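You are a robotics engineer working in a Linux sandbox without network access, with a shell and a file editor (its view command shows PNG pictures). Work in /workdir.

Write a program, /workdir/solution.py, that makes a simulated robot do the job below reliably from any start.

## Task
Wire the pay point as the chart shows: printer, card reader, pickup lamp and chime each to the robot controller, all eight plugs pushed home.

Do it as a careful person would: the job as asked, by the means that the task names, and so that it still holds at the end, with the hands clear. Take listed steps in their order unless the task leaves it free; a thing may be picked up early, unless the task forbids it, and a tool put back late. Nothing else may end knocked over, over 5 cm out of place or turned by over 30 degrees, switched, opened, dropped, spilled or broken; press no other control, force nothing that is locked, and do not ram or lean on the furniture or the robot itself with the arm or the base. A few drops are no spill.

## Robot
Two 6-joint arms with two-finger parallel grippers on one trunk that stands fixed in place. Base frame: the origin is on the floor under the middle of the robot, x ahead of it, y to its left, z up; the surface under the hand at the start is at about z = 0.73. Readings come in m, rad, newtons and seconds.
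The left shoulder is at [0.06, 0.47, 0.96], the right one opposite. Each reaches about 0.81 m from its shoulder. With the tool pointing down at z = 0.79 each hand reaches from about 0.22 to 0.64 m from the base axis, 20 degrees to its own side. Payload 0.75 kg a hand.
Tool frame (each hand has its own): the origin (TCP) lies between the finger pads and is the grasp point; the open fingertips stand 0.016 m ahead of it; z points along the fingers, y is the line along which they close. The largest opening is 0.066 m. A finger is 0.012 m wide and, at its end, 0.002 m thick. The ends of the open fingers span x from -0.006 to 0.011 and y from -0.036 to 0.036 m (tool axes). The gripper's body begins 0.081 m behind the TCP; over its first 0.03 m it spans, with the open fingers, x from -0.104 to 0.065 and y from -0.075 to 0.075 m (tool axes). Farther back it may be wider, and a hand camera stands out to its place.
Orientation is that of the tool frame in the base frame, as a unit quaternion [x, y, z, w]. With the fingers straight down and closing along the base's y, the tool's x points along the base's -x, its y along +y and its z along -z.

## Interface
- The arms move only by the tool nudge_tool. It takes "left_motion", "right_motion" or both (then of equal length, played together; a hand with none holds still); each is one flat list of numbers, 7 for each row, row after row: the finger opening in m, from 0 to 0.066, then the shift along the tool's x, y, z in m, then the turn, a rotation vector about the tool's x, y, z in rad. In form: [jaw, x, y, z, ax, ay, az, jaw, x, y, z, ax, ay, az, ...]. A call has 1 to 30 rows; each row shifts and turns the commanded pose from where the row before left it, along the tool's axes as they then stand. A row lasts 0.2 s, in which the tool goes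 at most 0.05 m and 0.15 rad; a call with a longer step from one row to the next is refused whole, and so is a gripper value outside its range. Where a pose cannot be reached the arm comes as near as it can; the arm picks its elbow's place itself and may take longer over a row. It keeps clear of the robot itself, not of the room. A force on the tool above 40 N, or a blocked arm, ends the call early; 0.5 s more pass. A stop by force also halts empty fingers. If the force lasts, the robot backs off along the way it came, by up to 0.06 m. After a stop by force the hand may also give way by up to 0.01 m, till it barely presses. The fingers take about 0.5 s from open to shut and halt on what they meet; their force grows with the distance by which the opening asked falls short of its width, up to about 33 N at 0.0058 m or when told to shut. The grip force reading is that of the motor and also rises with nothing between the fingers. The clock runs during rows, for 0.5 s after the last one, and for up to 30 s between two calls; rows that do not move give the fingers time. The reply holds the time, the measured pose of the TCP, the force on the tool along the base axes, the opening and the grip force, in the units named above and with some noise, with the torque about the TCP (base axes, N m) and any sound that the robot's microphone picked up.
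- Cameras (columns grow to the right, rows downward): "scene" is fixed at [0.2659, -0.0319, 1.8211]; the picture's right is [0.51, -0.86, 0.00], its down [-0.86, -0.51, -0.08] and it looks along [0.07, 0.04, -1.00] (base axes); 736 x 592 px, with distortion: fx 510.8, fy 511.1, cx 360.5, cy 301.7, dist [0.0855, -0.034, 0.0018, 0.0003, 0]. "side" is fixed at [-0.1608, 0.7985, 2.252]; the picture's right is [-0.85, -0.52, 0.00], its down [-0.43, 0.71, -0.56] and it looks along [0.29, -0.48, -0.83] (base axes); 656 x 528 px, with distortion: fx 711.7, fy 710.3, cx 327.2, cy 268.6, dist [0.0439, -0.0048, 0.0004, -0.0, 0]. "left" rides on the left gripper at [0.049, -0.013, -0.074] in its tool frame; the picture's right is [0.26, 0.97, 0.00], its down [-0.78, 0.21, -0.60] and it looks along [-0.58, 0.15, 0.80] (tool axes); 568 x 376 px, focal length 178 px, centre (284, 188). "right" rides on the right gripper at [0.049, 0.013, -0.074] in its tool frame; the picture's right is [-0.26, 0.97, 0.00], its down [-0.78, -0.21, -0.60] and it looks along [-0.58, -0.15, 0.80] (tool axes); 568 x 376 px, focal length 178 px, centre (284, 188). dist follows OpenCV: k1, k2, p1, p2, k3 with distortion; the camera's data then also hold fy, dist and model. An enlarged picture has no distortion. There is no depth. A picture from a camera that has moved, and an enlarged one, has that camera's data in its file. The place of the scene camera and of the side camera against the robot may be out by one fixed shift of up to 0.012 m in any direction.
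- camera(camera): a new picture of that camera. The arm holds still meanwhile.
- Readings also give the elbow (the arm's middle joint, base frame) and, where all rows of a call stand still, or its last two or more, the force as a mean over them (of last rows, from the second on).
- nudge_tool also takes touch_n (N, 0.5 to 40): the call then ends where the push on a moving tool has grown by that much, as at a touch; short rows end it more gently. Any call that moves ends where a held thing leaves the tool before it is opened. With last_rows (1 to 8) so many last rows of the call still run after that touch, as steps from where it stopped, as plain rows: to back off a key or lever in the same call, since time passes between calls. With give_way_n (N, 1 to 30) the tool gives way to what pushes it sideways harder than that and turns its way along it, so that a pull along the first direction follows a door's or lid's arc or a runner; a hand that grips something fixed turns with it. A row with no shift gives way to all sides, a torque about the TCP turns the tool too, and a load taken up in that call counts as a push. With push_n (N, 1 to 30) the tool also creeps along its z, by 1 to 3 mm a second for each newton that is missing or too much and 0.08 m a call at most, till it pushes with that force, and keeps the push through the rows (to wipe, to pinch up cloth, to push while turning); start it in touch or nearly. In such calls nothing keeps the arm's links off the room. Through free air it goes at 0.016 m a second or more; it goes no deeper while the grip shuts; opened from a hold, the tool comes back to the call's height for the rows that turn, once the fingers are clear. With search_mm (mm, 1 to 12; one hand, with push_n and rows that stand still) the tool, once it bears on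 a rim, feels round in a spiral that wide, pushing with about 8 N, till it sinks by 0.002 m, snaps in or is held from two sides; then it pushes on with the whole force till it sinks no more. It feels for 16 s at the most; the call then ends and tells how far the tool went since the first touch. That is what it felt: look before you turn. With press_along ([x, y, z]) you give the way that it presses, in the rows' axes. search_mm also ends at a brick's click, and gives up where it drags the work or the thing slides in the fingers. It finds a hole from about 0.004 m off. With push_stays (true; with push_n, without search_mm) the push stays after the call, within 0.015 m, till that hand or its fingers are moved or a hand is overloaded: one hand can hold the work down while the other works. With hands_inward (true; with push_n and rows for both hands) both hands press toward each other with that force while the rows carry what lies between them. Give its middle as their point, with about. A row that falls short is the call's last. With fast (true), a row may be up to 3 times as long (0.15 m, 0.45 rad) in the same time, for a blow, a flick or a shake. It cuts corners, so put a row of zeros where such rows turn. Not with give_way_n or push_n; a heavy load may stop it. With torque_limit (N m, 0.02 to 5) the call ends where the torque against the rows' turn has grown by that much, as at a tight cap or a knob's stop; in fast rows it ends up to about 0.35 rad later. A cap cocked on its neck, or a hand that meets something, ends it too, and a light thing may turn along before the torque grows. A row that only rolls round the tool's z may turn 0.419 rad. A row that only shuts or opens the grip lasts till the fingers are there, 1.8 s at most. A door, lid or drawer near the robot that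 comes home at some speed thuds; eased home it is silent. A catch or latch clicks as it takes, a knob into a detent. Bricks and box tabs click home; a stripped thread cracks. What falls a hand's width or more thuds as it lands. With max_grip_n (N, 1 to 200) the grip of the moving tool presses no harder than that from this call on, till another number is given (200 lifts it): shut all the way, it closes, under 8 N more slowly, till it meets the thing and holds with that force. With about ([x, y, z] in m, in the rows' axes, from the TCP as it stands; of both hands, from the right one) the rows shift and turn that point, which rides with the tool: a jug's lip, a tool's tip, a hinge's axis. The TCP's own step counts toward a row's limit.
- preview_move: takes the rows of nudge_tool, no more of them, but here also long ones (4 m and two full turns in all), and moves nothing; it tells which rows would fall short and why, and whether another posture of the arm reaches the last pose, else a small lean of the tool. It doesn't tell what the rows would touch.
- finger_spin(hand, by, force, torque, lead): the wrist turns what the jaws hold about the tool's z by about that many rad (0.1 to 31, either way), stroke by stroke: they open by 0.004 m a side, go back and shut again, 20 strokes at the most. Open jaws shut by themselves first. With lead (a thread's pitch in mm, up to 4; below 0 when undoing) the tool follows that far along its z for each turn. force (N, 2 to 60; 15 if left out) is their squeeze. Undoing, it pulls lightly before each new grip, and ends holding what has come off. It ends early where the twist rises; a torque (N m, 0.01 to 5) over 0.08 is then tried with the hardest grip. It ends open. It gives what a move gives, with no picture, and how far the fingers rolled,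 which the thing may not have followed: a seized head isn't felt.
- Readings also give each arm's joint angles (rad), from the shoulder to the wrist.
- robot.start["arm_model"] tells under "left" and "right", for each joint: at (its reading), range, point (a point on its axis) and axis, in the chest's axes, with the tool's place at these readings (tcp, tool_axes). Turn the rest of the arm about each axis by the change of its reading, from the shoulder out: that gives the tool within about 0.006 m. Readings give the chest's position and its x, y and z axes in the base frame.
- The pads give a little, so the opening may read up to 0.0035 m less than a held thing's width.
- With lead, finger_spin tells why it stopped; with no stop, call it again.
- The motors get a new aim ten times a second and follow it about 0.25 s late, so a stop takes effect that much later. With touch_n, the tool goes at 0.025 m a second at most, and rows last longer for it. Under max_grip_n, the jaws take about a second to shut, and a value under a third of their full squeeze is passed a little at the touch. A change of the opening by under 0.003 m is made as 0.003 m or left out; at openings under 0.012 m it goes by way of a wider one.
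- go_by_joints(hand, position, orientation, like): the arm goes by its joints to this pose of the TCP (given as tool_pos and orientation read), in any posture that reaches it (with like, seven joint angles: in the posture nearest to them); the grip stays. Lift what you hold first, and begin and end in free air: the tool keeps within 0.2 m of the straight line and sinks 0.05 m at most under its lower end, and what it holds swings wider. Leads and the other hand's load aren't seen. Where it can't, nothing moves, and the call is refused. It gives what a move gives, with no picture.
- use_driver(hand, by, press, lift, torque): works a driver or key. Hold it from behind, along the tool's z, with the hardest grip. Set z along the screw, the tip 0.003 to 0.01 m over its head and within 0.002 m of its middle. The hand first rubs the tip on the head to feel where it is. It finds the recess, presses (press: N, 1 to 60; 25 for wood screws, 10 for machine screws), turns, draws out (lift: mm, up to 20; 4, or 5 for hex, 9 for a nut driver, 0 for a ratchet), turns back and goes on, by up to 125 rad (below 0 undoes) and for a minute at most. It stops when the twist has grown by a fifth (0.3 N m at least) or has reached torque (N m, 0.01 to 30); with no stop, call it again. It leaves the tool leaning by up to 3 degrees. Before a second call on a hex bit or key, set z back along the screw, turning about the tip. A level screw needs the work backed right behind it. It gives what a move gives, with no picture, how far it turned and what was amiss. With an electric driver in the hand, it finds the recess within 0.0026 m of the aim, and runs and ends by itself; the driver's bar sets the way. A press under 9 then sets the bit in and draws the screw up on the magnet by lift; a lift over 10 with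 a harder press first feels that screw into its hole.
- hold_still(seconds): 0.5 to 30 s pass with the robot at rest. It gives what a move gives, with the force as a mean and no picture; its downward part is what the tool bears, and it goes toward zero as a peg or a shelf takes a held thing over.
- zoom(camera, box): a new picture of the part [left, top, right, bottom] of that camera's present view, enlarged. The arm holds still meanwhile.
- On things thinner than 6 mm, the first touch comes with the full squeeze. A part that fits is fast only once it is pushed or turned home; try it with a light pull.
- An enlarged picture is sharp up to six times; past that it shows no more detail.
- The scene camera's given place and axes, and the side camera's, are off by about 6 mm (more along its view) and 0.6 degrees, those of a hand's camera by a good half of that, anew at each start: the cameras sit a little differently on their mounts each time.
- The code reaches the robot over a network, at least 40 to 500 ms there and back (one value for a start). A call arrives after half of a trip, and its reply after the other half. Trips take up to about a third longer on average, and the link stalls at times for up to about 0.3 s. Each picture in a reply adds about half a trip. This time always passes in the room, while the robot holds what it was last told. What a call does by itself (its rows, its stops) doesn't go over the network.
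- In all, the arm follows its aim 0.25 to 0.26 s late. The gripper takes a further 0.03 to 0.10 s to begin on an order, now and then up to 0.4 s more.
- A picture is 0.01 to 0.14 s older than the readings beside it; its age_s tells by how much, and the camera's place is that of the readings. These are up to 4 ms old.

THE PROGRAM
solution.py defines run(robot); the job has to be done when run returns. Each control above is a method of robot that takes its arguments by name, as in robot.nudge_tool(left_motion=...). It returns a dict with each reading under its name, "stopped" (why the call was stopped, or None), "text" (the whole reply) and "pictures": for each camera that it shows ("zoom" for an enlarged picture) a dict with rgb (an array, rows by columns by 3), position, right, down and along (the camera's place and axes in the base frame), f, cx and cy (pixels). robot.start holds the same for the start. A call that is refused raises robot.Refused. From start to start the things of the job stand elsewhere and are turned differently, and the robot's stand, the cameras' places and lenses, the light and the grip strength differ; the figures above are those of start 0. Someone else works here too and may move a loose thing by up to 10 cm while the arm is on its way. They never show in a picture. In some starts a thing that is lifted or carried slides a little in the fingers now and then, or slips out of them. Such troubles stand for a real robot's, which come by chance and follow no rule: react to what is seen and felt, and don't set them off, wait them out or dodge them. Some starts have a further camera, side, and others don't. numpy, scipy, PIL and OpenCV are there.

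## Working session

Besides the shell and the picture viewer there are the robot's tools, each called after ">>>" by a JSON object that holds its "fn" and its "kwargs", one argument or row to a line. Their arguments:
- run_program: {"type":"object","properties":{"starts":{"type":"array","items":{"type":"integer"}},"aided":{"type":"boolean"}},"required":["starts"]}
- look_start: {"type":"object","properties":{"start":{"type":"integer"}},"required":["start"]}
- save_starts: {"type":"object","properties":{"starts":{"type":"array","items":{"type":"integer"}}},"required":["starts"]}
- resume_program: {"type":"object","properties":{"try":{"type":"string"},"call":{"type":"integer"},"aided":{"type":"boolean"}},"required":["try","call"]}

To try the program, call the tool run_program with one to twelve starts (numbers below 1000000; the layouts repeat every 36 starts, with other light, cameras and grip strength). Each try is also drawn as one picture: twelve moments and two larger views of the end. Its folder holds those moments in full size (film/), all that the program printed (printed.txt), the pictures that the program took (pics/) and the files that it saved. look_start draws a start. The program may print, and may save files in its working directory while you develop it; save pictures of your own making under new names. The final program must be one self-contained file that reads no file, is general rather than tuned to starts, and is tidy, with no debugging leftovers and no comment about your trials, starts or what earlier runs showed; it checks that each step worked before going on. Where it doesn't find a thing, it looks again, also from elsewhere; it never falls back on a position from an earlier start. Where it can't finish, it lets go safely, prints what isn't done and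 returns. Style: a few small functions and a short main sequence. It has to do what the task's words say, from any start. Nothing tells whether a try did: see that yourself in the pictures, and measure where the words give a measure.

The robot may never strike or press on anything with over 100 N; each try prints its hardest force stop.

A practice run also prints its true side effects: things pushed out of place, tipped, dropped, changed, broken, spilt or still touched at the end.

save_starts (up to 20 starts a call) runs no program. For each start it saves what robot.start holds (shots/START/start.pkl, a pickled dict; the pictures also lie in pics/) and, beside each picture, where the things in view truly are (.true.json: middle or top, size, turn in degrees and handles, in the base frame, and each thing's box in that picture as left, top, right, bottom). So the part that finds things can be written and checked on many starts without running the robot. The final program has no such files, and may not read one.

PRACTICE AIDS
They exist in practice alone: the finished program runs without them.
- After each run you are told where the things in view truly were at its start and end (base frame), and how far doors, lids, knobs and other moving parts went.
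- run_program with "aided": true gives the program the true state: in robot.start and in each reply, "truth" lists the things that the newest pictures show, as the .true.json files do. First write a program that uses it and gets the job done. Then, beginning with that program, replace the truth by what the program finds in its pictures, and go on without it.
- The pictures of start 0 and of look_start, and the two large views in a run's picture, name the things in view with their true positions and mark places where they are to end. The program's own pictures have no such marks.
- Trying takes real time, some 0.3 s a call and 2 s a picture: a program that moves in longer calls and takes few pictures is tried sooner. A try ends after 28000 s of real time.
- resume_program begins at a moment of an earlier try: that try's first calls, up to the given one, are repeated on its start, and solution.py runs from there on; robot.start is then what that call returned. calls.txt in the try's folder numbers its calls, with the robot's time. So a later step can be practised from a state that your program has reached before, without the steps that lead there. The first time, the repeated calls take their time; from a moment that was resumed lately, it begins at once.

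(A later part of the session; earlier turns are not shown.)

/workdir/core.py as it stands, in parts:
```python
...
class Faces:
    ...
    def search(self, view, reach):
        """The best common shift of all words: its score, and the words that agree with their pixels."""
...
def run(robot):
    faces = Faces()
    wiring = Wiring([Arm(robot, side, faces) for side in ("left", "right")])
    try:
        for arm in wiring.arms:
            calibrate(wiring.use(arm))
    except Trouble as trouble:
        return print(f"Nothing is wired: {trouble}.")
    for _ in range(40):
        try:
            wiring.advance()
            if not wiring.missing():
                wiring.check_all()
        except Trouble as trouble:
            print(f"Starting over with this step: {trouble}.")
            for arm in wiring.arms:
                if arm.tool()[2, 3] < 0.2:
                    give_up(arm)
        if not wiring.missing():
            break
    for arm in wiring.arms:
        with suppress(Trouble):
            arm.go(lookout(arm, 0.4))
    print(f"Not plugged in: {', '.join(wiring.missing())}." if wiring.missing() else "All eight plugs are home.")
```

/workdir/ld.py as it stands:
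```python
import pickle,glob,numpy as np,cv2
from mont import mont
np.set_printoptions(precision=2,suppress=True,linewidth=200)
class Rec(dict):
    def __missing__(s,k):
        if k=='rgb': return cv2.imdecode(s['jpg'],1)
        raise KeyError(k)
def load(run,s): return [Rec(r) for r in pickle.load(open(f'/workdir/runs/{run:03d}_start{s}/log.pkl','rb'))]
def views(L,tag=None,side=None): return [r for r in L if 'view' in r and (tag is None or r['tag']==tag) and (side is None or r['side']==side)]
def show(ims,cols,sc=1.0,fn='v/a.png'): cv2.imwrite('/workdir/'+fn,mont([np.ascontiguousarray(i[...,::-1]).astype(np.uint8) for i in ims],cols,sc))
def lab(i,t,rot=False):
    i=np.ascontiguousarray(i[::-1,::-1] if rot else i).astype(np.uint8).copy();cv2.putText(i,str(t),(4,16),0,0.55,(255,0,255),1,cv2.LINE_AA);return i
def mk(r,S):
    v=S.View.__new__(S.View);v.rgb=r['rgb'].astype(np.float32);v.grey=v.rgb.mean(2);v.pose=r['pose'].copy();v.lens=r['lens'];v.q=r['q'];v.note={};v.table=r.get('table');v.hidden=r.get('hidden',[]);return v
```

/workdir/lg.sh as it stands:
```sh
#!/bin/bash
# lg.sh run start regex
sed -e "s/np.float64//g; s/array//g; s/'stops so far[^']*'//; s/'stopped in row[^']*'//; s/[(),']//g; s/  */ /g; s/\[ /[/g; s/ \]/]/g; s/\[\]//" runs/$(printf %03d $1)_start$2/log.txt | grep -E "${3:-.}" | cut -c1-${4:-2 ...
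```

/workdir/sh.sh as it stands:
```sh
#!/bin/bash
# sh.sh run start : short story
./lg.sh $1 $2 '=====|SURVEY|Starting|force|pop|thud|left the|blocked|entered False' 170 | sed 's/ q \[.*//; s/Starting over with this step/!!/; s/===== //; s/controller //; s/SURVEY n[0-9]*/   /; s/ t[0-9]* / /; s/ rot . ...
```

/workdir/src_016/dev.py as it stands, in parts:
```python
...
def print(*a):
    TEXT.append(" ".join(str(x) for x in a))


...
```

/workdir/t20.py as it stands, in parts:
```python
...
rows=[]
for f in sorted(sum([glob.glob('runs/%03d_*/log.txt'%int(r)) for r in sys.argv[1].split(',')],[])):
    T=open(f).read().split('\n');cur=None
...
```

>>> {"fn": "run_program", "kwargs": {
  "starts": [147,146,148,150,152,153,154,155]
}}

```text
start 147: the program ran to its end; ended at 1286 s after 596 calls; force stops 0; side effects: none; picture: runs/017_start147/film.png
truly, at the start (base frame, m): blue lead middle [0.364, 0.023, 0.733]; blue plug middle [0.49, -0.037, 0.737], turned -80.0 degrees; blue plug middle [0.461, 0.124, 0.737], turned -80.0 degrees; white lead middle [0.311, 0.278, 0.733]; white plug middle [0.433, 0.213, 0.736], turned -82.0 degrees; white plug middle [0.409, 0.376, 0.736], turned -82.0 degrees; red lead middle [0.48, -0.356, 0.733]; red plug middle [0.607, -0.299, 0.736], turned -99.0 degrees; red plug middle [0.572, -0.459, 0.736], turned -103.0 degrees; green lead middle [0.319, -0.182, 0.733]; green plug middle [0.434, -0.101, 0.736], turned -90.0 degrees; green plug middle [0.433, -0.265, 0.736], turned -90.0 degrees; wiring chart middle [0.763, -0.141, 0.863], turned -87.0 degrees
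truly, at the end (base frame, m): blue lead middle [0.424, 0.149, 0.748]; blue plug middle [0.526, 0.029, 0.772], turned -92.0 degrees; blue plug middle [0.526, 0.272, 0.772], turned -90.0 degrees; white lead middle [0.415, 0.061, 0.749]; white plug middle [0.525, -0.024, 0.772], turned -90.0 degrees; white plug middle [0.524, 0.14, 0.771], turned -90.0 degrees; red lead middle [0.416, -0.159, 0.748]; red plug middle [0.524, -0.076, 0.772], turned -90.0 degrees; red plug middle [0.525, -0.24, 0.772], turned -90.0 degrees; green lead middle [0.424, -0.246, 0.749]; green plug middle [0.527, -0.128, 0.772], turned -90.0 degrees; green plug middle [0.527, -0.365, 0.772], turned -91.0 degrees
All eight plugs are home. 13 steps 0 troubles

start 146: the program ran to its end; ended at 1522 s after 696 calls; force stops 0; side effects: none; picture: runs/017_start146/film.png
truly, at the start (base frame, m): blue lead middle [0.331, 0.105, 0.734]; blue plug middle [0.38, -0.027, 0.737], turned -124.0 degrees; blue plug middle [0.471, 0.109, 0.737], turned -124.0 degrees; white lead middle [0.241, 0.157, 0.733]; white plug middle [0.363, 0.092, 0.736], turned -83.0 degrees; white plug middle [0.34, 0.254, 0.736], turned -82.0 degrees; red lead middle [0.422, -0.458, 0.733]; red plug middle [0.504, -0.346, 0.736], turned -72.0 degrees; red plug middle [0.554, -0.502, 0.736], turned -72.0 degrees; green lead middle [0.311, -0.176, 0.733]; green plug middle [0.407, -0.074, 0.736], turned -79.0 degrees; green plug middle [0.438, -0.235, 0.736], turned -79.0 degrees
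truly, at the end (base frame, m): blue lead middle [0.425, 0.14, 0.749]; blue plug middle [0.526, 0.029, 0.772], turned -92.0 degrees; blue plug middle [0.526, 0.272, 0.772], turned -90.0 degrees; white lead middle [0.426, 0.092, 0.751]; white plug middle [0.524, -0.025, 0.772], turned -87.0 degrees; white plug middle [0.524, 0.141, 0.772], turned -91.0 degrees; red lead middle [0.415, -0.159, 0.748]; red plug middle [0.525, -0.076, 0.772], turned -89.0 degrees; red plug middle [0.524, -0.24, 0.772], turned -90.0 degrees; green lead middle [0.424, -0.246, 0.749]; green plug middle [0.527, -0.128, 0.772], turned -90.0 degrees; green plug middle [0.527, -0.365, 0.772], turned -90.0 degrees
All eight plugs are home. 16 steps 4 troubles

start 148: the program ran to its end; ended at 1312 s after 566 calls; force stops 0; side effects: none; picture: runs/017_start148/film.png
truly, at the start (base frame, m): blue lead middle [0.37, 0.053, 0.733]; blue plug middle [0.489, -0.02, 0.737], turned -86.0 degrees; blue plug middle [0.477, 0.143, 0.737], turned -86.0 degrees; white lead middle [0.31, 0.285, 0.733]; white plug middle [0.408, 0.187, 0.736], turned -99.0 degrees; white plug middle [0.433, 0.349, 0.736], turned -99.0 degrees; red lead middle [0.344, -0.331, 0.733]; red plug middle [0.479, -0.301, 0.736], turned -114.0 degrees; red plug middle [0.413, -0.451, 0.736], turned -114.0 degrees; green lead middle [0.371, -0.157, 0.733]; green plug middle [0.472, -0.06, 0.736], turned -82.0 degrees; green plug middle [0.496, -0.222, 0.736], turned -82.0 degrees
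truly, at the end (base frame, m): blue lead middle [0.425, 0.15, 0.748]; blue plug middle [0.526, 0.029, 0.772], turned -91.0 degrees; blue plug middle [0.526, 0.272, 0.772], turned -90.0 degrees; white lead middle [0.416, 0.06, 0.75]; white plug middle [0.524, -0.024, 0.772], turned -90.0 degrees; white plug middle [0.524, 0.141, 0.772], turned -92.0 degrees; red lead middle [0.415, -0.16, 0.748]; red plug middle [0.524, -0.076, 0.77], turned -89.0 degrees; red plug middle [0.524, -0.24, 0.772], turned -90.0 degrees; green lead middle [0.423, -0.246, 0.748]; green plug middle [0.527, -0.128, 0.772], turned -90.0 degrees; green plug middle [0.526, -0.365, 0.772], turned -90.0 degrees
All eight plugs are home. 12 steps 0 troubles

start 150: the program ran to its end; ended at 1267 s after 633 calls; force stops 0; side effects: none; picture: runs/017_start150/film.png
truly, at the start (base frame, m): blue lead middle [0.29, 0.006, 0.733]; blue plug middle [0.381, -0.101, 0.737], turned -102.0 degrees; blue plug middle [0.42, 0.065, 0.737], turned -101.0 degrees; white lead middle [0.391, 0.167, 0.733]; white plug middle [0.501, 0.074, 0.736], turned -92.0 degrees; white plug middle [0.506, 0.237, 0.736], turned -92.0 degrees; red lead middle [0.309, -0.38, 0.733]; red plug middle [0.421, -0.299, 0.736], turned -90.0 degrees; red plug middle [0.421, -0.462, 0.736], turned -90.0 degrees; green lead middle [0.365, -0.101, 0.733]; green plug middle [0.505, -0.084, 0.736], turned -119.0 degrees; green plug middle [0.426, -0.228, 0.736], turned -119.0 degrees
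truly, at the end (base frame, m): blue lead middle [0.423, 0.152, 0.753]; blue plug middle [0.526, 0.029, 0.773], turned -93.0 degrees; blue plug middle [0.526, 0.272, 0.772], turned -90.0 degrees; white lead middle [0.414, 0.067, 0.749]; white plug middle [0.524, -0.024, 0.772], turned -90.0 degrees; white plug middle [0.523, 0.14, 0.772], turned -90.0 degrees; red lead middle [0.421, -0.176, 0.753]; red plug middle [0.524, -0.077, 0.772], turned -88.0 degrees; red plug middle [0.525, -0.24, 0.772], turned -90.0 degrees; green lead middle [0.424, -0.236, 0.749]; green plug middle [0.527, -0.128, 0.772], turned -90.0 degrees; green plug middle [0.527, -0.365, 0.772], turned -90.0 degrees
All eight plugs are home. 14 steps 0 troubles

start 152: the program ran to its end; ended at 1069 s after 532 calls; force stops 0; side effects: none; picture: runs/017_start152/film.png
truly, at the start (base frame, m): blue lead middle [0.39, 0.134, 0.733]; blue plug middle [0.485, 0.031, 0.737], turned -101.0 degrees; blue plug middle [0.517, 0.192, 0.737], turned -101.0 degrees; white lead middle [0.248, 0.294, 0.733]; white plug middle [0.289, 0.162, 0.736], turned -126.0 degrees; white plug middle [0.386, 0.294, 0.736], turned -126.0 degrees; red lead middle [0.281, -0.257, 0.733]; red plug middle [0.396, -0.178, 0.737], turned -90.0 degrees; red plug middle [0.39, -0.342, 0.736], turned -92.0 degrees; green lead middle [0.39, -0.185, 0.733]; green plug middle [0.507, -0.107, 0.736], turned -92.0 degrees; green plug middle [0.502, -0.27, 0.736], turned -92.0 degrees; wiring chart middle [0.766, -0.094, 0.863], turned -90.0 degrees
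truly, at the end (base frame, m): blue lead middle [0.425, 0.15, 0.748]; blue plug middle [0.525, 0.028, 0.772], turned -90.0 degrees; blue plug middle [0.527, 0.272, 0.772], turned -90.0 degrees; white lead middle [0.416, 0.055, 0.749]; white plug middle [0.524, -0.026, 0.773], turned -86.0 degrees; white plug middle [0.524, 0.14, 0.771], turned -90.0 degrees; red lead middle [0.415, -0.163, 0.75]; red plug middle [0.524, -0.077, 0.773], turned -87.0 degrees; red plug middle [0.524, -0.241, 0.772], turned -88.0 degrees; green lead middle [0.424, -0.247, 0.749]; green plug middle [0.527, -0.128, 0.772], turned -90.0 degrees; green plug middle [0.526, -0.365, 0.772], turned -90.0 degrees
All eight plugs are home. 11 steps 0 troubles

start 153: the program ran to its end; ended at 1328 s after 616 calls; force stops 0; side effects: none; picture: runs/017_start153/film.png
truly, at the start (base frame, m): blue lead middle [0.323, 0.13, 0.733]; blue plug middle [0.446, 0.063, 0.737], turned -83.0 degrees; blue plug middle [0.425, 0.226, 0.737], turned -83.0 degrees; white lead middle [0.371, 0.458, 0.733]; white plug middle [0.448, 0.343, 0.736], turned -110.0 degrees; white plug middle [0.504, 0.497, 0.736], turned -110.0 degrees; red lead middle [0.285, -0.267, 0.733]; red plug middle [0.398, -0.188, 0.736], turned -91.0 degrees; red plug middle [0.395, -0.352, 0.736], turned -91.0 degrees; green lead middle [0.312, 0.019, 0.733]; green plug middle [0.417, 0.112, 0.736], turned -84.0 degrees; green plug middle [0.434, -0.05, 0.736], turned -84.0 degrees
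truly, at the end (base frame, m): blue lead middle [0.424, 0.251, 0.748]; blue plug middle [0.526, 0.129, 0.772], turned -93.0 degrees; blue plug middle [0.526, 0.372, 0.772], turned -89.0 degrees; white lead middle [0.414, 0.161, 0.75]; white plug middle [0.523, 0.078, 0.773], turned -95.0 degrees; white plug middle [0.524, 0.24, 0.772], turned -90.0 degrees; red lead middle [0.416, -0.058, 0.748]; red plug middle [0.525, 0.024, 0.771], turned -90.0 degrees; red plug middle [0.525, -0.14, 0.772], turned -90.0 degrees; green lead middle [0.423, -0.146, 0.749]; green plug middle [0.527, -0.028, 0.772], turned -90.0 degrees; green plug middle [0.527, -0.265, 0.772], turned -90.0 degrees
All eight plugs are home. 14 steps 0 troubles

start 154: the program ran to its end; ended at 1465 s after 681 calls; force stops 0; side effects: none; picture: runs/017_start154/film.png
truly, at the start (base frame, m): blue lead middle [0.382, -0.042, 0.733]; blue plug middle [0.503, -0.113, 0.737], turned -84.0 degrees; blue plug middle [0.487, 0.051, 0.737], turned -84.0 degrees; white lead middle [0.37, 0.264, 0.733]; white plug middle [0.497, 0.208, 0.736], turned -77.0 degrees; white plug middle [0.461, 0.368, 0.736], turned -77.0 degrees; red lead middle [0.268, -0.287, 0.734]; red plug middle [0.384, -0.211, 0.737], turned -92.0 degrees; red plug middle [0.376, -0.374, 0.736], turned -93.0 degrees; green lead middle [0.372, -0.233, 0.733]; green plug middle [0.432, -0.105, 0.736], turned -60.0 degrees; green plug middle [0.512, -0.249, 0.736], turned -61.0 degrees; wiring chart middle [0.742, -0.101, 0.863], turned -94.0 degrees
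truly, at the end (base frame, m): blue lead middle [0.425, 0.138, 0.748]; blue plug middle [0.526, 0.029, 0.772], turned -92.0 degrees; blue plug middle [0.526, 0.271, 0.772], turned -88.0 degrees; white lead middle [0.417, 0.065, 0.749]; white plug middle [0.524, -0.025, 0.773], turned -87.0 degrees; white plug middle [0.524, 0.14, 0.772], turned -91.0 degrees; red lead middle [0.415, -0.156, 0.748]; red plug middle [0.525, -0.076, 0.771], turned -90.0 degrees; red plug middle [0.525, -0.24, 0.771], turned -90.0 degrees; green lead middle [0.44, -0.217, 0.746]; green plug middle [0.527, -0.128, 0.772], turned -91.0 degrees; green plug middle [0.527, -0.364, 0.772], turned -91.0 degrees
All eight plugs are home. 16 steps 0 troubles

start 155: the program ran to its end; ended at 1076 s after 545 calls; force stops 0; side effects: none; picture: runs/017_start155/film.png
truly, at the start (base frame, m): blue lead middle [0.309, 0.088, 0.734]; blue plug middle [0.421, 0.005, 0.737], turned -90.0 degrees; blue plug middle [0.423, 0.17, 0.737], turned -90.0 degrees; white lead middle [0.384, 0.228, 0.733]; white plug middle [0.491, 0.14, 0.736], turned -93.0 degrees; white plug middle [0.498, 0.303, 0.736], turned -93.0 degrees; red lead middle [0.352, -0.18, 0.734]; red plug middle [0.487, -0.15, 0.736], turned -113.0 degrees; red plug middle [0.423, -0.301, 0.736], turned -114.0 degrees; green lead middle [0.349, -0.186, 0.733]; green plug middle [0.425, -0.065, 0.736], turned -65.0 degrees; green plug middle [0.484, -0.217, 0.736], turned -64.0 degrees; wiring chart middle [0.763, -0.043, 0.863], turned -89.0 degrees
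truly, at the end (base frame, m): blue lead middle [0.424, 0.203, 0.749]; blue plug middle [0.526, 0.079, 0.772], turned -93.0 degrees; blue plug middle [0.526, 0.323, 0.772], turned -91.0 degrees; white lead middle [0.415, 0.11, 0.749]; white plug middle [0.524, 0.026, 0.772], turned -90.0 degrees; white plug middle [0.523, 0.19, 0.772], turned -90.0 degrees; red lead middle [0.415, -0.109, 0.75]; red plug middle [0.524, -0.027, 0.772], turned -87.0 degrees; red plug middle [0.525, -0.19, 0.772], turned -90.0 degrees; green lead middle [0.424, -0.198, 0.748]; green plug middle [0.527, -0.078, 0.772], turned -90.0 degrees; green plug middle [0.527, -0.315, 0.772], turned -90.0 degrees
All eight plugs are home. 11 steps 0 troubles
```

```bash
cd /workdir; ./sh.sh 17 146 170; python t24.py 17; python t20.py 17
```

```text
    b:-149 15 -34-57 153 -33 g:-120 -21 10-89 -184 10 w:-162 144 6-185 308 7 r:-21 -292 1728 -449 17
relay n29 R green -89 -184 10 -130 -257 0 tilt 10
    b:-150 15 -35-58 153 -33 g:-121 -20 14-132 -257 -3 w:-161 144 6-185 309 11 r:-22 -292 1828 -449 16
relay n57 L white -161 144 6 -200 -3 0 tilt 16
    b:-171 13 -3-71 152 1 g:-120 -20 14-132 -258 -3 w:-188 -22 -27-185 310 32 r:27 -450 18-22 -292 17
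plug_in n88 L blue -171 13 -3 NET tilt 32
    b:-76 149 -27 g:-119 -22 24-132 -258 -4 w:-185 309 31-163 -27 -93 r:-22 -292 1927 -449 17
plug_in n144 L blue -76 149 -27 printer NET tilt 22
    g:-119 -22 24-132 -258 -4 w:-184 310 27-163 -27 -93 r:-22 -292 1927 -450 17
plug_in n197 R green -119 -22 24 SOUND tilt 22
    g:-131 -263 -21 w:-184 310 28-153 -11 -98 r:-22 -293 1928 -449 17
plug_in n249 L white -184 310 28 reader DATA tilt 32
    g:-131 -263 -21 w:-156 -12 -117-153 -1 -106 r:-22 -292 2028 -450 17
plug_in n308 R red -22 -292 20 LAMP tilt 22
    g:-152 -249 -32 w:-153 -13 -110-154 2 -111 r:-45 -356 -56
plug_in n370 R red -45 -356 -56 lamp POWER tilt 22
    g:-152 -249 -32 w:-149 -15 -98-152 3 -104
plug_in n424 R green -152 -249 -32 chime IN tilt 22
    w:-150 -13 -100-152 2 -105
relay n481 R white -150 -13 -100 -130 56 0 tilt 10
!!: the white plug is not where it was seen.
    w:-154 -12 -114-154 3 -110
relay n506 R white -154 -12 -114 -130 56 0 tilt 10
!!: the white plug is not where it was seen.
    w:-155 -7 -111
tug n522 R -144 16 -120 [-0.04 0. 0.]
!!: the fingers do not hold the cable alone.
    w:-151 -13 -102-154 2 -106
relay n550 R white -151 -13 -102 -130 56 0 tilt 10
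!!: the white plug is not where it was seen.
    w:-151 -14 -100
tug n566 R -138 40 -100 [-0.04 0. 0.]
    w:-185 -13 -110
relay n589 R white -185 -13 -110 -130 26 0 tilt 10
    w:-100 -26 -48C
plug_in n619 R white -100 -26 -48 PAY tilt 32
blue 22 plug bottom z [-1.32 -1.1  -0.35  0.21  3.57] low z [0.89 1.16 1.68 2.35 6.4 ] Fz [0.21 1.2  3.11 3.9 ]
white 28 plug bottom z [0.63 0.77 1.12 2.05 5.37] low z [0.88 1.15 1.72 3.18 7.1 ] Fz [0.4  1.25 2.88 3.4 ]
red 23 plug bottom z [-1.68 -1.53 -0.62 -0.02  0.28] low z [0.3  0.73 1.3  1.9  2.25] Fz [0.5  1.4  2.92 3.4 ]
green 23 plug bottom z [-3.16 -2.78 -1.7  -0.36  0.7 ] low z [0.37 0.52 1.02 1.65 1.76] Fz [0.22 2.2  3.7  4.4 ]
cable 8 plug bottom z [0. 0. 0. 0. 0.] low z [0.34 0.65 1.26 1.69 1.98] Fz [0.38 1.   2.7  3.4 ]
Fz -9 2 67 low z [0.79 1.53 2.68] |F| after [0.75 1.85 3.58 6.02] stops 0.0
Fz 2 3.5 31 low z [0.78 1.34 1.83] |F| after [0.95 3.41 7.42 8.15] stops 0.0
Fz 3.5 5 6 low z [1.02 1.15 1.52] |F| after [1.93 4.87 7.68 8.69] stops 0.0
66 Counter({'search': 39, 'direct': 25, 'miss': 2})
0 0.4 Counter({'search': 14, 'direct': 10})
0.4 0.7 Counter({'search': 11, 'direct': 11, 'miss': 2})
0.7 1 Counter({'search': 6, 'direct': 3})
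1 1.4 Counter({'search': 5})
1.4 9 Counter({'search': 3, 'direct': 1})
blue Counter({'direct': 14, 'search': 2})
white Counter({'search': 16, 'miss': 2})
red Counter({'search': 11, 'direct': 5})
green Counter({'search': 10, 'direct': 6})
017_start147 533 ('right', 'white', 'PAY') [-3.16  0.37 -0.28] miss
017_start155 344 ('left', 'white', 'DATA') [-3.62  0.53  0.11] miss
('left', 'blue', 'NET') 16 [-1.6   0.03  0.14] [1.21 0.5  0.45]
('left', 'red', 'LAMP') 1 [-0.55  0.05  0.53] [0. 0. 0.]
('left', 'white', 'DATA') 9 [-2.26  0.02 -0.09] [1.1  0.39 0.42]
('left', 'white', 'PAY') 2 [-0.93 -0.86  0.38] [0.53 0.02 0.3 ]
('right', 'green', 'IN') 8 [-1.59 -0.22  0.06] [0.82 0.61 0.34]
('right', 'green', 'SOUND') 8 [-2.13  0.02  0.04] [0.73 0.33 0.34]
('right', 'red', 'LAMP') 7 [-1.39  0.09 -0.13] [0.63 0.27 0.63]
('right', 'red', 'POWER') 8 [-1.88  0.02 -0.11] [0.9  0.34 0.29]
('right', 'white', 'PAY') 7 [-1.9   0.56  0.07] [0.95 0.46 0.58]
```

View /workdir/runs/017_start146/film.png

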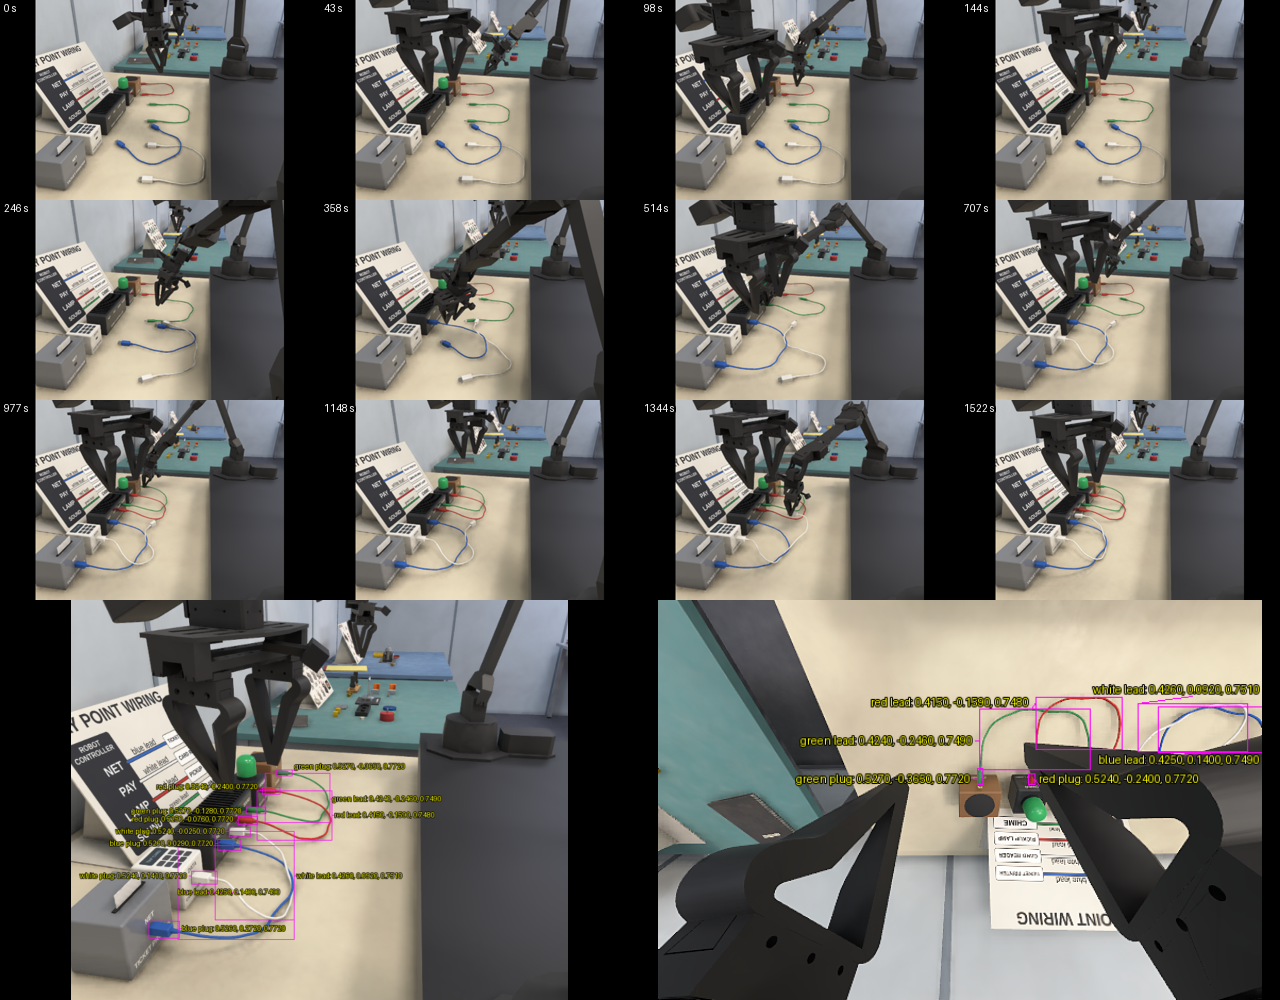

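```bash
cd /workdir && for f in runs/01[4-7]_*/log.txt; do grep -H -E "Starting|thud|pop|left the|leaves" $f | sed 's/runs\///; s/\/log.txt//; s/Starting over with this step//' | cut -c1-170; done; ls runs/017_start146; cat t8.py
```

```text
014_start37:: the blue plug has slid in the fingers.
014_start37:   HEARD 775 nudge_tool ['heard: pop']
014_start37:   HEARD 883 nudge_tool ['heard: pop']
014_start37:: the right hand was stopped: stopped in row 4 (right hand): the force on the tool passed its limit at 41 N (the readings are from after the stop); the comman
014_start39:: the white plug has slid in the fingers.
014_start52:: the white plug is not where it was seen.
014_start52:: the white plug is not where it was seen.
014_start52:: the white plug is not where it was seen.
014_start52:: the white plug is not where it was seen.
014_start57:   HEARD 555 nudge_tool ['heard: pop']
014_start58:   HEARD 382 nudge_tool ['heard: pop']
014_start58:: the white plug does not show well in the fingers.
014_start63:: there is no place to hand the blue plug over.
014_start63:: the blue plug is not where it was seen.
014_start63:: the fingers do not hold the cable alone.
014_start63:: the blue plug has slid in the fingers.
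014_start63:: the blue plug has slid in the fingers.
014_start63:: the blue plug has slid in the fingers.
014_start63:: the blue plug has slid in the fingers.
014_start63:: the blue plug has slid in the fingers.
014_start63:: the fingers do not hold the cable alone.
014_start63:: the blue plug has slid in the fingers.
014_start63:   HEARD 738 nudge_tool ['heard: pop']
014_start63:: the blue plug has slid in the fingers.
014_start63:: the fingers do not hold the cable alone.
014_start63:   HEARD 1122 nudge_tool ['heard: pop']
014_start63:   HEARD 1124 nudge_tool ['heard: pop']
014_start66:: the fingers do not hold the cable alone.
014_start66:: the fingers do not hold the cable alone.
014_start66:: the fingers do not hold the cable alone.
014_start66:: the fingers do not hold the cable alone.
014_start66:: the fingers do not hold the cable alone.
014_start66:: the fingers do not hold the cable alone.
014_start66:: the fingers do not hold the cable alone.
014_start66:: the fingers do not hold the cable alone.
014_start66:: the fingers do not hold the cable alone.
014_start66:   HEARD 744 nudge_tool ['heard: pop']
014_start66:   HEARD 828 nudge_tool ['heard: pop']
014_start66:: the right hand was stopped: stopped in row 13 (right hand): the arm was blocked; the commanded pose is now the measured one.
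015_start102:: the red plug has slid in the fingers.
015_start79:: the fingers do not hold the cable alone.
016_start111:: there is no stretch of the red cable to take it by.
016_start111:: there is no stretch of the red cable to take it by.
016_start111:: there is no stretch of the red cable to take it by.
016_start111:: there is no stretch of the red cable to take it by.
016_start111:: there is no stretch of the red cable to take it by.
016_start111:: there is no stretch of the red cable to take it by.
016_start111:: there is no stretch of the red cable to take it by.
016_start111:: there is no stretch of the red cable to take it by.
016_start111:: there is no stretch of the red cable to take it by.
016_start111:: there is no stretch of the red cable to take it by.
016_start111:: there is no stretch of the red cable to take it by.
016_start111:: there is no stretch of the red cable to take it by.
016_start111:: there is no stretch of the red cable to take it by.
016_start111:: there is no stretch of the red cable to take it by.
016_start111:: there is no stretch of the red cable to take it by.
016_start111:: there is no stretch of the red cable to take it by.
016_start111:: there is no stretch of the red cable to take it by.
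016_start111:: there is no stretch of the red cable to take it by.
016_start111:: there is no stretch of the red cable to take it by.
016_start111:: there is no stretch of the red cable to take it by.
016_start111:: there is no stretch of the red cable to take it by.
016_start111:: there is no stretch of the red cable to take it by.
016_start111:: there is no stretch of the red cable to take it by.
016_start111:: there is no stretch of the red cable to take it by.
016_start111:: there is no stretch of the red cable to take it by.
016_start111:: there is no stretch of the red cable to take it by.
016_start111:: there is no stretch of the red cable to take it by.
016_start111:: there is no stretch of the red cable to take it by.
016_start111:: there is no stretch of the red cable to take it by.
016_start124:: something is under the right fingers.
016_start128:: the red plug has slid in the fingers.
017_start146:: the white plug is not where it was seen.
017_start146:: the white plug is not where it was seen.
017_start146:: the fingers do not hold the cable alone.
017_start146:: the white plug is not where it was seen.
calls.txt
film
film.png
log.pkl
log.txt
pics
printed.txt
solution.py
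# t8.py run start first last [cols] : hand pictures with the fitted plugs
from ld import *
import core as S,sys
from core import *
run,s,a,b=map(int,sys.argv[1:5]);cols=int(sys.argv[5]) if len(sys.argv)>5 else 3
only=len(sys.argv)>6
L=load(run,s);ims=[]
for r in views(L):
    if not a<=r['view']<=b or (only and 'fits' not in r): continue
    v=mk(r,S);i=r['rgb'].copy()
    for c,p0,sp,P,q in r.get('fits',[]):
        lead=[l for l in LEADS if l.colour==c][0]
        for part in(lead.body,lead.tip):
            for u in v.project(carry(P,outline(v,part,P,40)[0])):
                if abs(u).max()<2000: cv2.circle(i,tuple((u*16).round().astype(int).tolist()),12,(255,0,255),-1,cv2.LINE_AA,4)
    ims.append(lab(i,(r['view'],r['side'],r['tag'],[round(f[4],2) for f in r.get('fits',[])][:4]),1))
show(ims[:cols*4],cols,min(1,1500/568/cols))
```

```bash
cd /workdir && cat > t25.py <<'E'
# leads that moved between two surveys though another lead was handled
import re,glob,numpy as np
for f in sorted(glob.glob('runs/01[5-9]_*/log.txt')+glob.glob('runs/02*_*/log.txt')):
    prev=None;act=''
    for l in open(f):
        if l.startswith('====='): act=l
        if l.startswith('DRAW'): draw=l
        if l.startswith('SURVEY'):
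            now={c:np.array([list(map(int,p.split())) for p in re.findall(r'\(([^)]*)\)',t)]).reshape(-1,3) for c,t in re.findall(r'([bgwr]):((?:\([^)]*\)C?)*)',l)}
            if prev:
                who=re.search(r'(blue|green|white|red)',act);who=who.group(1)[0] if who else '?'
                if who=='?':
                    s=draw;who='b' if 'NET' in s else 'w' if 'PAY' in s or 'DATA' in s else 'r' if 'LAMP' in s or 'POWER' in s else 'g'
                for c in 'bgwr':
                    if c!=who and len(now[c])==len(prev[c])==2:
                        d=[np.linalg.norm(prev[c][:,:2]-p[:2],axis=1).min() for p in now[c]]
                        if min(d)>20: print(f[5:-8],act[6:50].strip(),c,prev[c].tolist(),now[c].tolist())
            prev=now
E
python t25.py; cat runs/017_start146/printed.txt | head; grep -c . runs/017_start146/calls.txt; grep -h -o -i -E "(slip|slid|left the|leaves)[^\"]{0,60}" runs/01[5-7]*/calls.txt | sort | uniq -c | head
```

```text
017_start147 relay n79 t209 right green (-95 -217 0) (-20 r [[-4, -379, -28], [-6, -229, -30]] [[-70, -211, -17], [-54, -348, -11]]
017_start150 relay n117 t262 left blue (-108 111 -15) (-2 w [[-21, 287, 25], [-126, 20, -19]] [[-191, 90, -39], [-69, 266, -10]]
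017_start154 relay n133 t325 right blue (-23 -61 4) (-130 g [[-96, -49, 30], [-202, -196, 22]] [[-179, -203, 13], [-139, -51, -2]]
017_start155 plug_in n188 t401 right green (-120 -234 -13 r [[-191, -301, -58], [-53, -167, -57]] [[-9, -168, -34], [-96, -422, -61]]
All eight plugs are home. 16 steps 4 troubles
696
```

```bash
cd /workdir && ./lg.sh 15 102 '=====|looked|Starting|lined|entered' 190 | grep -B6 -A3 Starting; ./lg.sh 16 128 '=====|looked|Starting|lined|entered' 190 | grep -B6 -A3 Starting
```

```text
 entered True n490 tip [3.65 0.46 1.42] rot [-5. 48. 38.] F [0.2 -1.5 -2.1] w 15.8 slip [-0.3 1.1 -12.2]
===== plug_in n511 t1272 right red -200 -99 31 controller LAMP tilt 22 q [0.82 0.96 1.01 -0.42 0.92 1.01]
 looked n525 tip [-223.58 -91.56 33.24] rot [-11. 1. 548.] F [-0.4 -0.2 -1.1] w 11.6 slip [-1. 1.6 -11.2]
 looked n529 tip [-52.92 -0.05 40.45] rot [1. 7. -3.] F [-2. -3.9 1.2] w 11.6 slip [-1. 1.6 -8.8]
 looked n533 tip [-16.22 4.03 3.05] rot [8. -8. 5.] F [-2.6 -2.9 1.6] w 11.6 slip [-1. 1.6 -8.4]
 lined n535 tip [-1.49 1.24 -0.2] rot [1. 4. 4.] F [-2.6 -3.6 0.] w 11.6 slip [-1. 1.6 -8.4]
Starting over with this step: the red plug has slid in the fingers.
===== plug_in n553 t1383 right red -95 -17 5 controller LAMP tilt 22 q [0.82 0.96 1.01 -0.42 0.92 1.01]
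 looked n569 tip [-126.41 3.76 34.96] rot [-5. -2. 116.] F [1.3 1.7 -2.5] w 11.6 slip [-0.5 1.3 -8.4]
 looked n573 tip [-55.02 1.26 41.13] rot [3. -1. 5.] F [-1.3 -0.8 0.6] w 11.6 slip [-0.6 1.3 -7.8]
===== relay n401 t847 right red -199 -79 38 -130 -26 0 tilt 10
===== plug_in n431 t911 right red -130 -15 16 controller LAMP tilt 22 q [0.8 0.96 1. -0.37 0.94 0.98]
 looked n449 tip [-158.78 2.13 35.27] rot [-0. -14. 299.] F [0.5 0.5 -2.1] w 11.7 slip [-0.4 1.2 -19.9]
 looked n453 tip [-53.76 1.61 42.15] rot [7. 0. -1.] F [-1.6 -2.2 -0.2] w 11.7 slip [-0.6 1.3 -21.1]
 looked n457 tip [-15.55 3.17 2.61] rot [5. -15. 6.] F [-3. -3.1 0.6] w 11.7 slip [-0.5 1.4 -23.9]
 lined n459 tip [-3.02 -0.32 0.19] rot [1. 5. -1.] F [-2.6 -2.8 0.9] w 11.7 slip [-0.5 1.4 -23.9]
Starting over with this step: the red plug has slid in the fingers.
===== relay n477 t1021 left white -115 163 9 -130 56 0 tilt 10
===== plug_in n506 t1070 left white -106 191 -22 reader DATA tilt 32 q [0.73 0.74 1.5 -0.65 0.59 1.23]
 looked n520 tip [-132.34 12.45 33.87] rot [14. 21. -391.] F [0.2 -0.6 -1.3] w 16.0 slip [0.8 0. 6.7]
```

>>> {"fn": "run_program", "kwargs": {
  "starts": [156,157,158,159,161,162,163,168]
}}

```text
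start 156: the program ran to its end; ended at 1883 s after 899 calls; force stops 0; side effects: none; picture: runs/018_start156/film.png
truly, at the start (base frame, m): blue lead middle [0.307, -0.012, 0.733]; blue plug middle [0.375, -0.134, 0.737], turned -115.0 degrees; blue plug middle [0.444, 0.014, 0.737], turned -115.0 degrees; white lead middle [0.367, 0.2, 0.733]; white plug middle [0.486, 0.13, 0.736], turned -84.0 degrees; white plug middle [0.47, 0.293, 0.736], turned -84.0 degrees; red lead middle [0.373, -0.49, 0.733]; red plug middle [0.503, -0.442, 0.736], turned -106.0 degrees; red plug middle [0.458, -0.6, 0.736], turned -106.0 degrees; green lead middle [0.384, -0.294, 0.733]; green plug middle [0.501, -0.217, 0.736], turned -92.0 degrees; green plug middle [0.495, -0.381, 0.736], turned -92.0 degrees
truly, at the end (base frame, m): blue lead middle [0.425, 0.051, 0.748]; blue plug middle [0.526, -0.072, 0.772], turned -90.0 degrees; blue plug middle [0.526, 0.172, 0.772], turned -90.0 degrees; white lead middle [0.425, -0.002, 0.752]; white plug middle [0.523, -0.124, 0.771], turned -90.0 degrees; white plug middle [0.523, 0.041, 0.772], turned -94.0 degrees; red lead middle [0.421, -0.274, 0.751]; red plug middle [0.525, -0.176, 0.772], turned -90.0 degrees; red plug middle [0.524, -0.34, 0.771], turned -90.0 degrees; green lead middle [0.424, -0.337, 0.749]; green plug middle [0.527, -0.228, 0.772], turned -90.0 degrees; green plug middle [0.527, -0.465, 0.772], turned -90.0 degrees
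All eight plugs are home. 20 steps 3 troubles

start 157: the program ran to its end; ended at 1333 s after 557 calls; force stops 0; side effects: none; picture: runs/018_start157/film.png
truly, at the start (base frame, m): blue lead middle [0.349, -0.046, 0.734]; blue plug middle [0.477, -0.111, 0.737], turned -87.0 degrees; blue plug middle [0.448, 0.049, 0.737], turned -78.0 degrees; white lead middle [0.378, 0.327, 0.733]; white plug middle [0.479, 0.231, 0.736], turned -97.0 degrees; white plug middle [0.5, 0.394, 0.736], turned -97.0 degrees; red lead middle [0.298, -0.418, 0.733]; red plug middle [0.389, -0.314, 0.736], turned -77.0 degrees; red plug middle [0.425, -0.474, 0.736], turned -77.0 degrees; green lead middle [0.368, -0.138, 0.733]; green plug middle [0.486, -0.062, 0.736], turned -93.0 degrees; green plug middle [0.479, -0.226, 0.736], turned -93.0 degrees
truly, at the end (base frame, m): blue lead middle [0.424, 0.151, 0.748]; blue plug middle [0.526, 0.029, 0.772], turned -92.0 degrees; blue plug middle [0.527, 0.272, 0.772], turned -90.0 degrees; white lead middle [0.416, 0.056, 0.75]; white plug middle [0.524, -0.025, 0.773], turned -87.0 degrees; white plug middle [0.524, 0.14, 0.772], turned -90.0 degrees; red lead middle [0.415, -0.157, 0.748]; red plug middle [0.525, -0.076, 0.771], turned -90.0 degrees; red plug middle [0.525, -0.24, 0.772], turned -90.0 degrees; green lead middle [0.423, -0.246, 0.748]; green plug middle [0.527, -0.128, 0.772], turned -89.0 degrees; green plug middle [0.527, -0.365, 0.772], turned -90.0 degrees
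All eight plugs are home. 12 steps 0 troubles

start 158: the program ran to its end; ended at 1238 s after 626 calls; force stops 0; side effects: none; picture: runs/018_start158/film.png
truly, at the start (base frame, m): blue lead middle [0.364, 0.03, 0.734]; blue plug middle [0.483, -0.046, 0.737], turned -92.0 degrees; blue plug middle [0.474, 0.117, 0.737], turned -83.0 degrees; white lead middle [0.293, 0.274, 0.733]; white plug middle [0.416, 0.211, 0.736], turned -81.0 degrees; white plug middle [0.39, 0.373, 0.736], turned -81.0 degrees; red lead middle [0.258, -0.258, 0.733]; red plug middle [0.389, -0.212, 0.736], turned -107.0 degrees; red plug middle [0.341, -0.369, 0.736], turned -107.0 degrees; green lead middle [0.361, -0.042, 0.733]; green plug middle [0.484, 0.026, 0.736], turned -97.0 degrees; green plug middle [0.466, -0.137, 0.736], turned -96.0 degrees; wiring chart middle [0.762, -0.042, 0.863], turned -93.0 degrees
truly, at the end (base frame, m): blue lead middle [0.424, 0.151, 0.748]; blue plug middle [0.526, 0.029, 0.772], turned -92.0 degrees; blue plug middle [0.527, 0.272, 0.772], turned -90.0 degrees; white lead middle [0.415, 0.059, 0.749]; white plug middle [0.524, -0.024, 0.772], turned -90.0 degrees; white plug middle [0.524, 0.14, 0.771], turned -90.0 degrees; red lead middle [0.415, -0.159, 0.748]; red plug middle [0.525, -0.076, 0.771], turned -90.0 degrees; red plug middle [0.523, -0.24, 0.772], turned -91.0 degrees; green lead middle [0.423, -0.248, 0.749]; green plug middle [0.527, -0.129, 0.772], turned -89.0 degrees; green plug middle [0.527, -0.365, 0.772], turned -90.0 degrees
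All eight plugs are home. 14 steps 0 troubles

start 159: the program ran to its end; ended at 1527 s after 707 calls; force stops 0; side effects: none; picture: runs/018_start159/film.png
truly, at the start (base frame, m): blue lead middle [0.378, -0.009, 0.733]; blue plug middle [0.51, -0.055, 0.737], turned -73.0 degrees; blue plug middle [0.463, 0.102, 0.737], turned -73.0 degrees; white lead middle [0.266, 0.233, 0.733]; white plug middle [0.397, 0.186, 0.736], turned -74.0 degrees; white plug middle [0.35, 0.344, 0.736], turned -74.0 degrees; red lead middle [0.371, -0.287, 0.733]; red plug middle [0.503, -0.242, 0.736], turned -107.0 degrees; red plug middle [0.454, -0.398, 0.736], turned -107.0 degrees; green lead middle [0.326, -0.086, 0.734]; green plug middle [0.42, 0.019, 0.736], turned -76.0 degrees; green plug middle [0.456, -0.14, 0.736], turned -77.0 degrees
truly, at the end (base frame, m): blue lead middle [0.422, 0.232, 0.754]; blue plug middle [0.526, 0.129, 0.773], turned -93.0 degrees; blue plug middle [0.524, 0.37, 0.772], turned -84.0 degrees; white lead middle [0.414, 0.156, 0.75]; white plug middle [0.524, 0.076, 0.772], turned -89.0 degrees; white plug middle [0.523, 0.24, 0.772], turned -90.0 degrees; red lead middle [0.415, -0.057, 0.748]; red plug middle [0.525, 0.024, 0.772], turned -90.0 degrees; red plug middle [0.525, -0.14, 0.771], turned -90.0 degrees; green lead middle [0.423, -0.146, 0.749]; green plug middle [0.526, -0.028, 0.772], turned -89.0 degrees; green plug middle [0.527, -0.265, 0.772], turned -90.0 degrees
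All eight plugs are home. 17 steps 2 troubles

start 161: the program ran to its end; ended at 1030 s after 471 calls; force stops 0; side effects: none; picture: runs/018_start161/film.png
truly, at the start (base frame, m): blue lead middle [0.367, 0.079, 0.733]; blue plug middle [0.453, -0.031, 0.737], turned -106.0 degrees; blue plug middle [0.499, 0.126, 0.737], turned -106.0 degrees; white lead middle [0.317, 0.193, 0.733]; white plug middle [0.381, 0.069, 0.736], turned -118.0 degrees; white plug middle [0.453, 0.216, 0.736], turned -117.0 degrees; red lead middle [0.292, -0.181, 0.733]; red plug middle [0.431, -0.188, 0.736], turned -129.0 degrees; red plug middle [0.327, -0.315, 0.736], turned -129.0 degrees; green lead middle [0.385, -0.193, 0.733]; green plug middle [0.496, -0.107, 0.736], turned -88.0 degrees; green plug middle [0.503, -0.27, 0.736], turned -88.0 degrees
truly, at the end (base frame, m): blue lead middle [0.424, 0.149, 0.752]; blue plug middle [0.526, 0.028, 0.772], turned -90.0 degrees; blue plug middle [0.527, 0.272, 0.772], turned -90.0 degrees; white lead middle [0.416, 0.063, 0.749]; white plug middle [0.524, -0.024, 0.772], turned -90.0 degrees; white plug middle [0.524, 0.141, 0.772], turned -92.0 degrees; red lead middle [0.42, -0.187, 0.75]; red plug middle [0.525, -0.076, 0.772], turned -89.0 degrees; red plug middle [0.525, -0.24, 0.771], turned -90.0 degrees; green lead middle [0.427, -0.226, 0.752]; green plug middle [0.527, -0.128, 0.772], turned -90.0 degrees; green plug middle [0.526, -0.365, 0.772], turned -91.0 degrees
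All eight plugs are home. 9 steps 0 troubles

start 162: the program ran to its end; ended at 1314 s after 628 calls; force stops 0; side effects: none; picture: runs/018_start162/film.png
truly, at the start (base frame, m): blue lead middle [0.355, 0.063, 0.733]; blue plug middle [0.474, -0.012, 0.737], turned -86.0 degrees; blue plug middle [0.464, 0.152, 0.737], turned -86.0 degrees; white lead middle [0.339, 0.327, 0.733]; white plug middle [0.412, 0.21, 0.736], turned -112.0 degrees; white plug middle [0.473, 0.362, 0.736], turned -112.0 degrees; red lead middle [0.302, -0.401, 0.733]; red plug middle [0.413, -0.317, 0.736], turned -89.0 degrees; red plug middle [0.415, -0.481, 0.736], turned -89.0 degrees; green lead middle [0.31, -0.109, 0.733]; green plug middle [0.384, 0.009, 0.736], turned -68.0 degrees; green plug middle [0.447, -0.142, 0.736], turned -68.0 degrees
truly, at the end (base frame, m): blue lead middle [0.425, 0.149, 0.748]; blue plug middle [0.526, 0.028, 0.772], turned -90.0 degrees; blue plug middle [0.526, 0.272, 0.772], turned -89.0 degrees; white lead middle [0.416, 0.059, 0.749]; white plug middle [0.524, -0.025, 0.772], turned -88.0 degrees; white plug middle [0.524, 0.141, 0.772], turned -92.0 degrees; red lead middle [0.416, -0.159, 0.748]; red plug middle [0.525, -0.076, 0.772], turned -90.0 degrees; red plug middle [0.525, -0.24, 0.772], turned -90.0 degrees; green lead middle [0.424, -0.245, 0.749]; green plug middle [0.527, -0.128, 0.772], turned -90.0 degrees; green plug middle [0.527, -0.365, 0.772], turned -90.0 degrees
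All eight plugs are home. 14 steps 1 troubles

start 163: the program ran to its end; ended at 1332 s after 594 calls; force stops 0; side effects: none; picture: runs/018_start163/film.png
truly, at the start (base frame, m): blue lead middle [0.323, 0.081, 0.734]; blue plug middle [0.407, -0.032, 0.737], turned -108.0 degrees; blue plug middle [0.456, 0.125, 0.737], turned -108.0 degrees; white lead middle [0.315, 0.264, 0.733]; white plug middle [0.43, 0.187, 0.736], turned -87.0 degrees; white plug middle [0.423, 0.351, 0.736], turned -87.0 degrees; red lead middle [0.326, -0.358, 0.733]; red plug middle [0.435, -0.272, 0.736], turned -88.0 degrees; red plug middle [0.44, -0.436, 0.736], turned -88.0 degrees; green lead middle [0.358, -0.056, 0.733]; green plug middle [0.475, 0.02, 0.736], turned -93.0 degrees; green plug middle [0.468, -0.143, 0.736], turned -93.0 degrees
truly, at the end (base frame, m): blue lead middle [0.423, 0.15, 0.748]; blue plug middle [0.526, 0.029, 0.772], turned -93.0 degrees; blue plug middle [0.526, 0.272, 0.772], turned -90.0 degrees; white lead middle [0.416, 0.059, 0.749]; white plug middle [0.524, -0.024, 0.771], turned -90.0 degrees; white plug middle [0.524, 0.14, 0.772], turned -91.0 degrees; red lead middle [0.416, -0.163, 0.748]; red plug middle [0.525, -0.076, 0.772], turned -91.0 degrees; red plug middle [0.524, -0.24, 0.772], turned -90.0 degrees; green lead middle [0.422, -0.246, 0.753]; green plug middle [0.527, -0.128, 0.772], turned -89.0 degrees; green plug middle [0.527, -0.365, 0.772], turned -90.0 degrees
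All eight plugs are home. 13 steps 0 troubles

start 168: the program ran to its end; ended at 1115 s after 539 calls; force stops 0; side effects: none; picture: runs/018_start168/film.png
truly, at the start (base frame, m): blue lead middle [0.306, 0.003, 0.734]; blue plug middle [0.389, -0.111, 0.737], turned -110.0 degrees; blue plug middle [0.439, 0.045, 0.737], turned -108.0 degrees; white lead middle [0.417, 0.367, 0.733]; white plug middle [0.473, 0.24, 0.736], turned -120.0 degrees; white plug middle [0.555, 0.383, 0.736], turned -120.0 degrees; red lead middle [0.256, -0.18, 0.734]; red plug middle [0.393, -0.177, 0.736], turned -124.0 degrees; red plug middle [0.301, -0.312, 0.736], turned -126.0 degrees; green lead middle [0.35, -0.153, 0.733]; green plug middle [0.472, -0.083, 0.736], turned -96.0 degrees; green plug middle [0.456, -0.246, 0.736], turned -96.0 degrees
truly, at the end (base frame, m): blue lead middle [0.425, 0.151, 0.749]; blue plug middle [0.526, 0.028, 0.772], turned -91.0 degrees; blue plug middle [0.526, 0.273, 0.773], turned -92.0 degrees; white lead middle [0.415, 0.059, 0.749]; white plug middle [0.524, -0.024, 0.772], turned -90.0 degrees; white plug middle [0.524, 0.14, 0.772], turned -91.0 degrees; red lead middle [0.416, -0.159, 0.748]; red plug middle [0.525, -0.076, 0.771], turned -90.0 degrees; red plug middle [0.525, -0.24, 0.772], turned -90.0 degrees; green lead middle [0.424, -0.246, 0.749]; green plug middle [0.527, -0.128, 0.772], turned -90.0 degrees; green plug middle [0.527, -0.365, 0.772], turned -90.0 degrees
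All eight plugs are home. 11 steps 0 troubles
```

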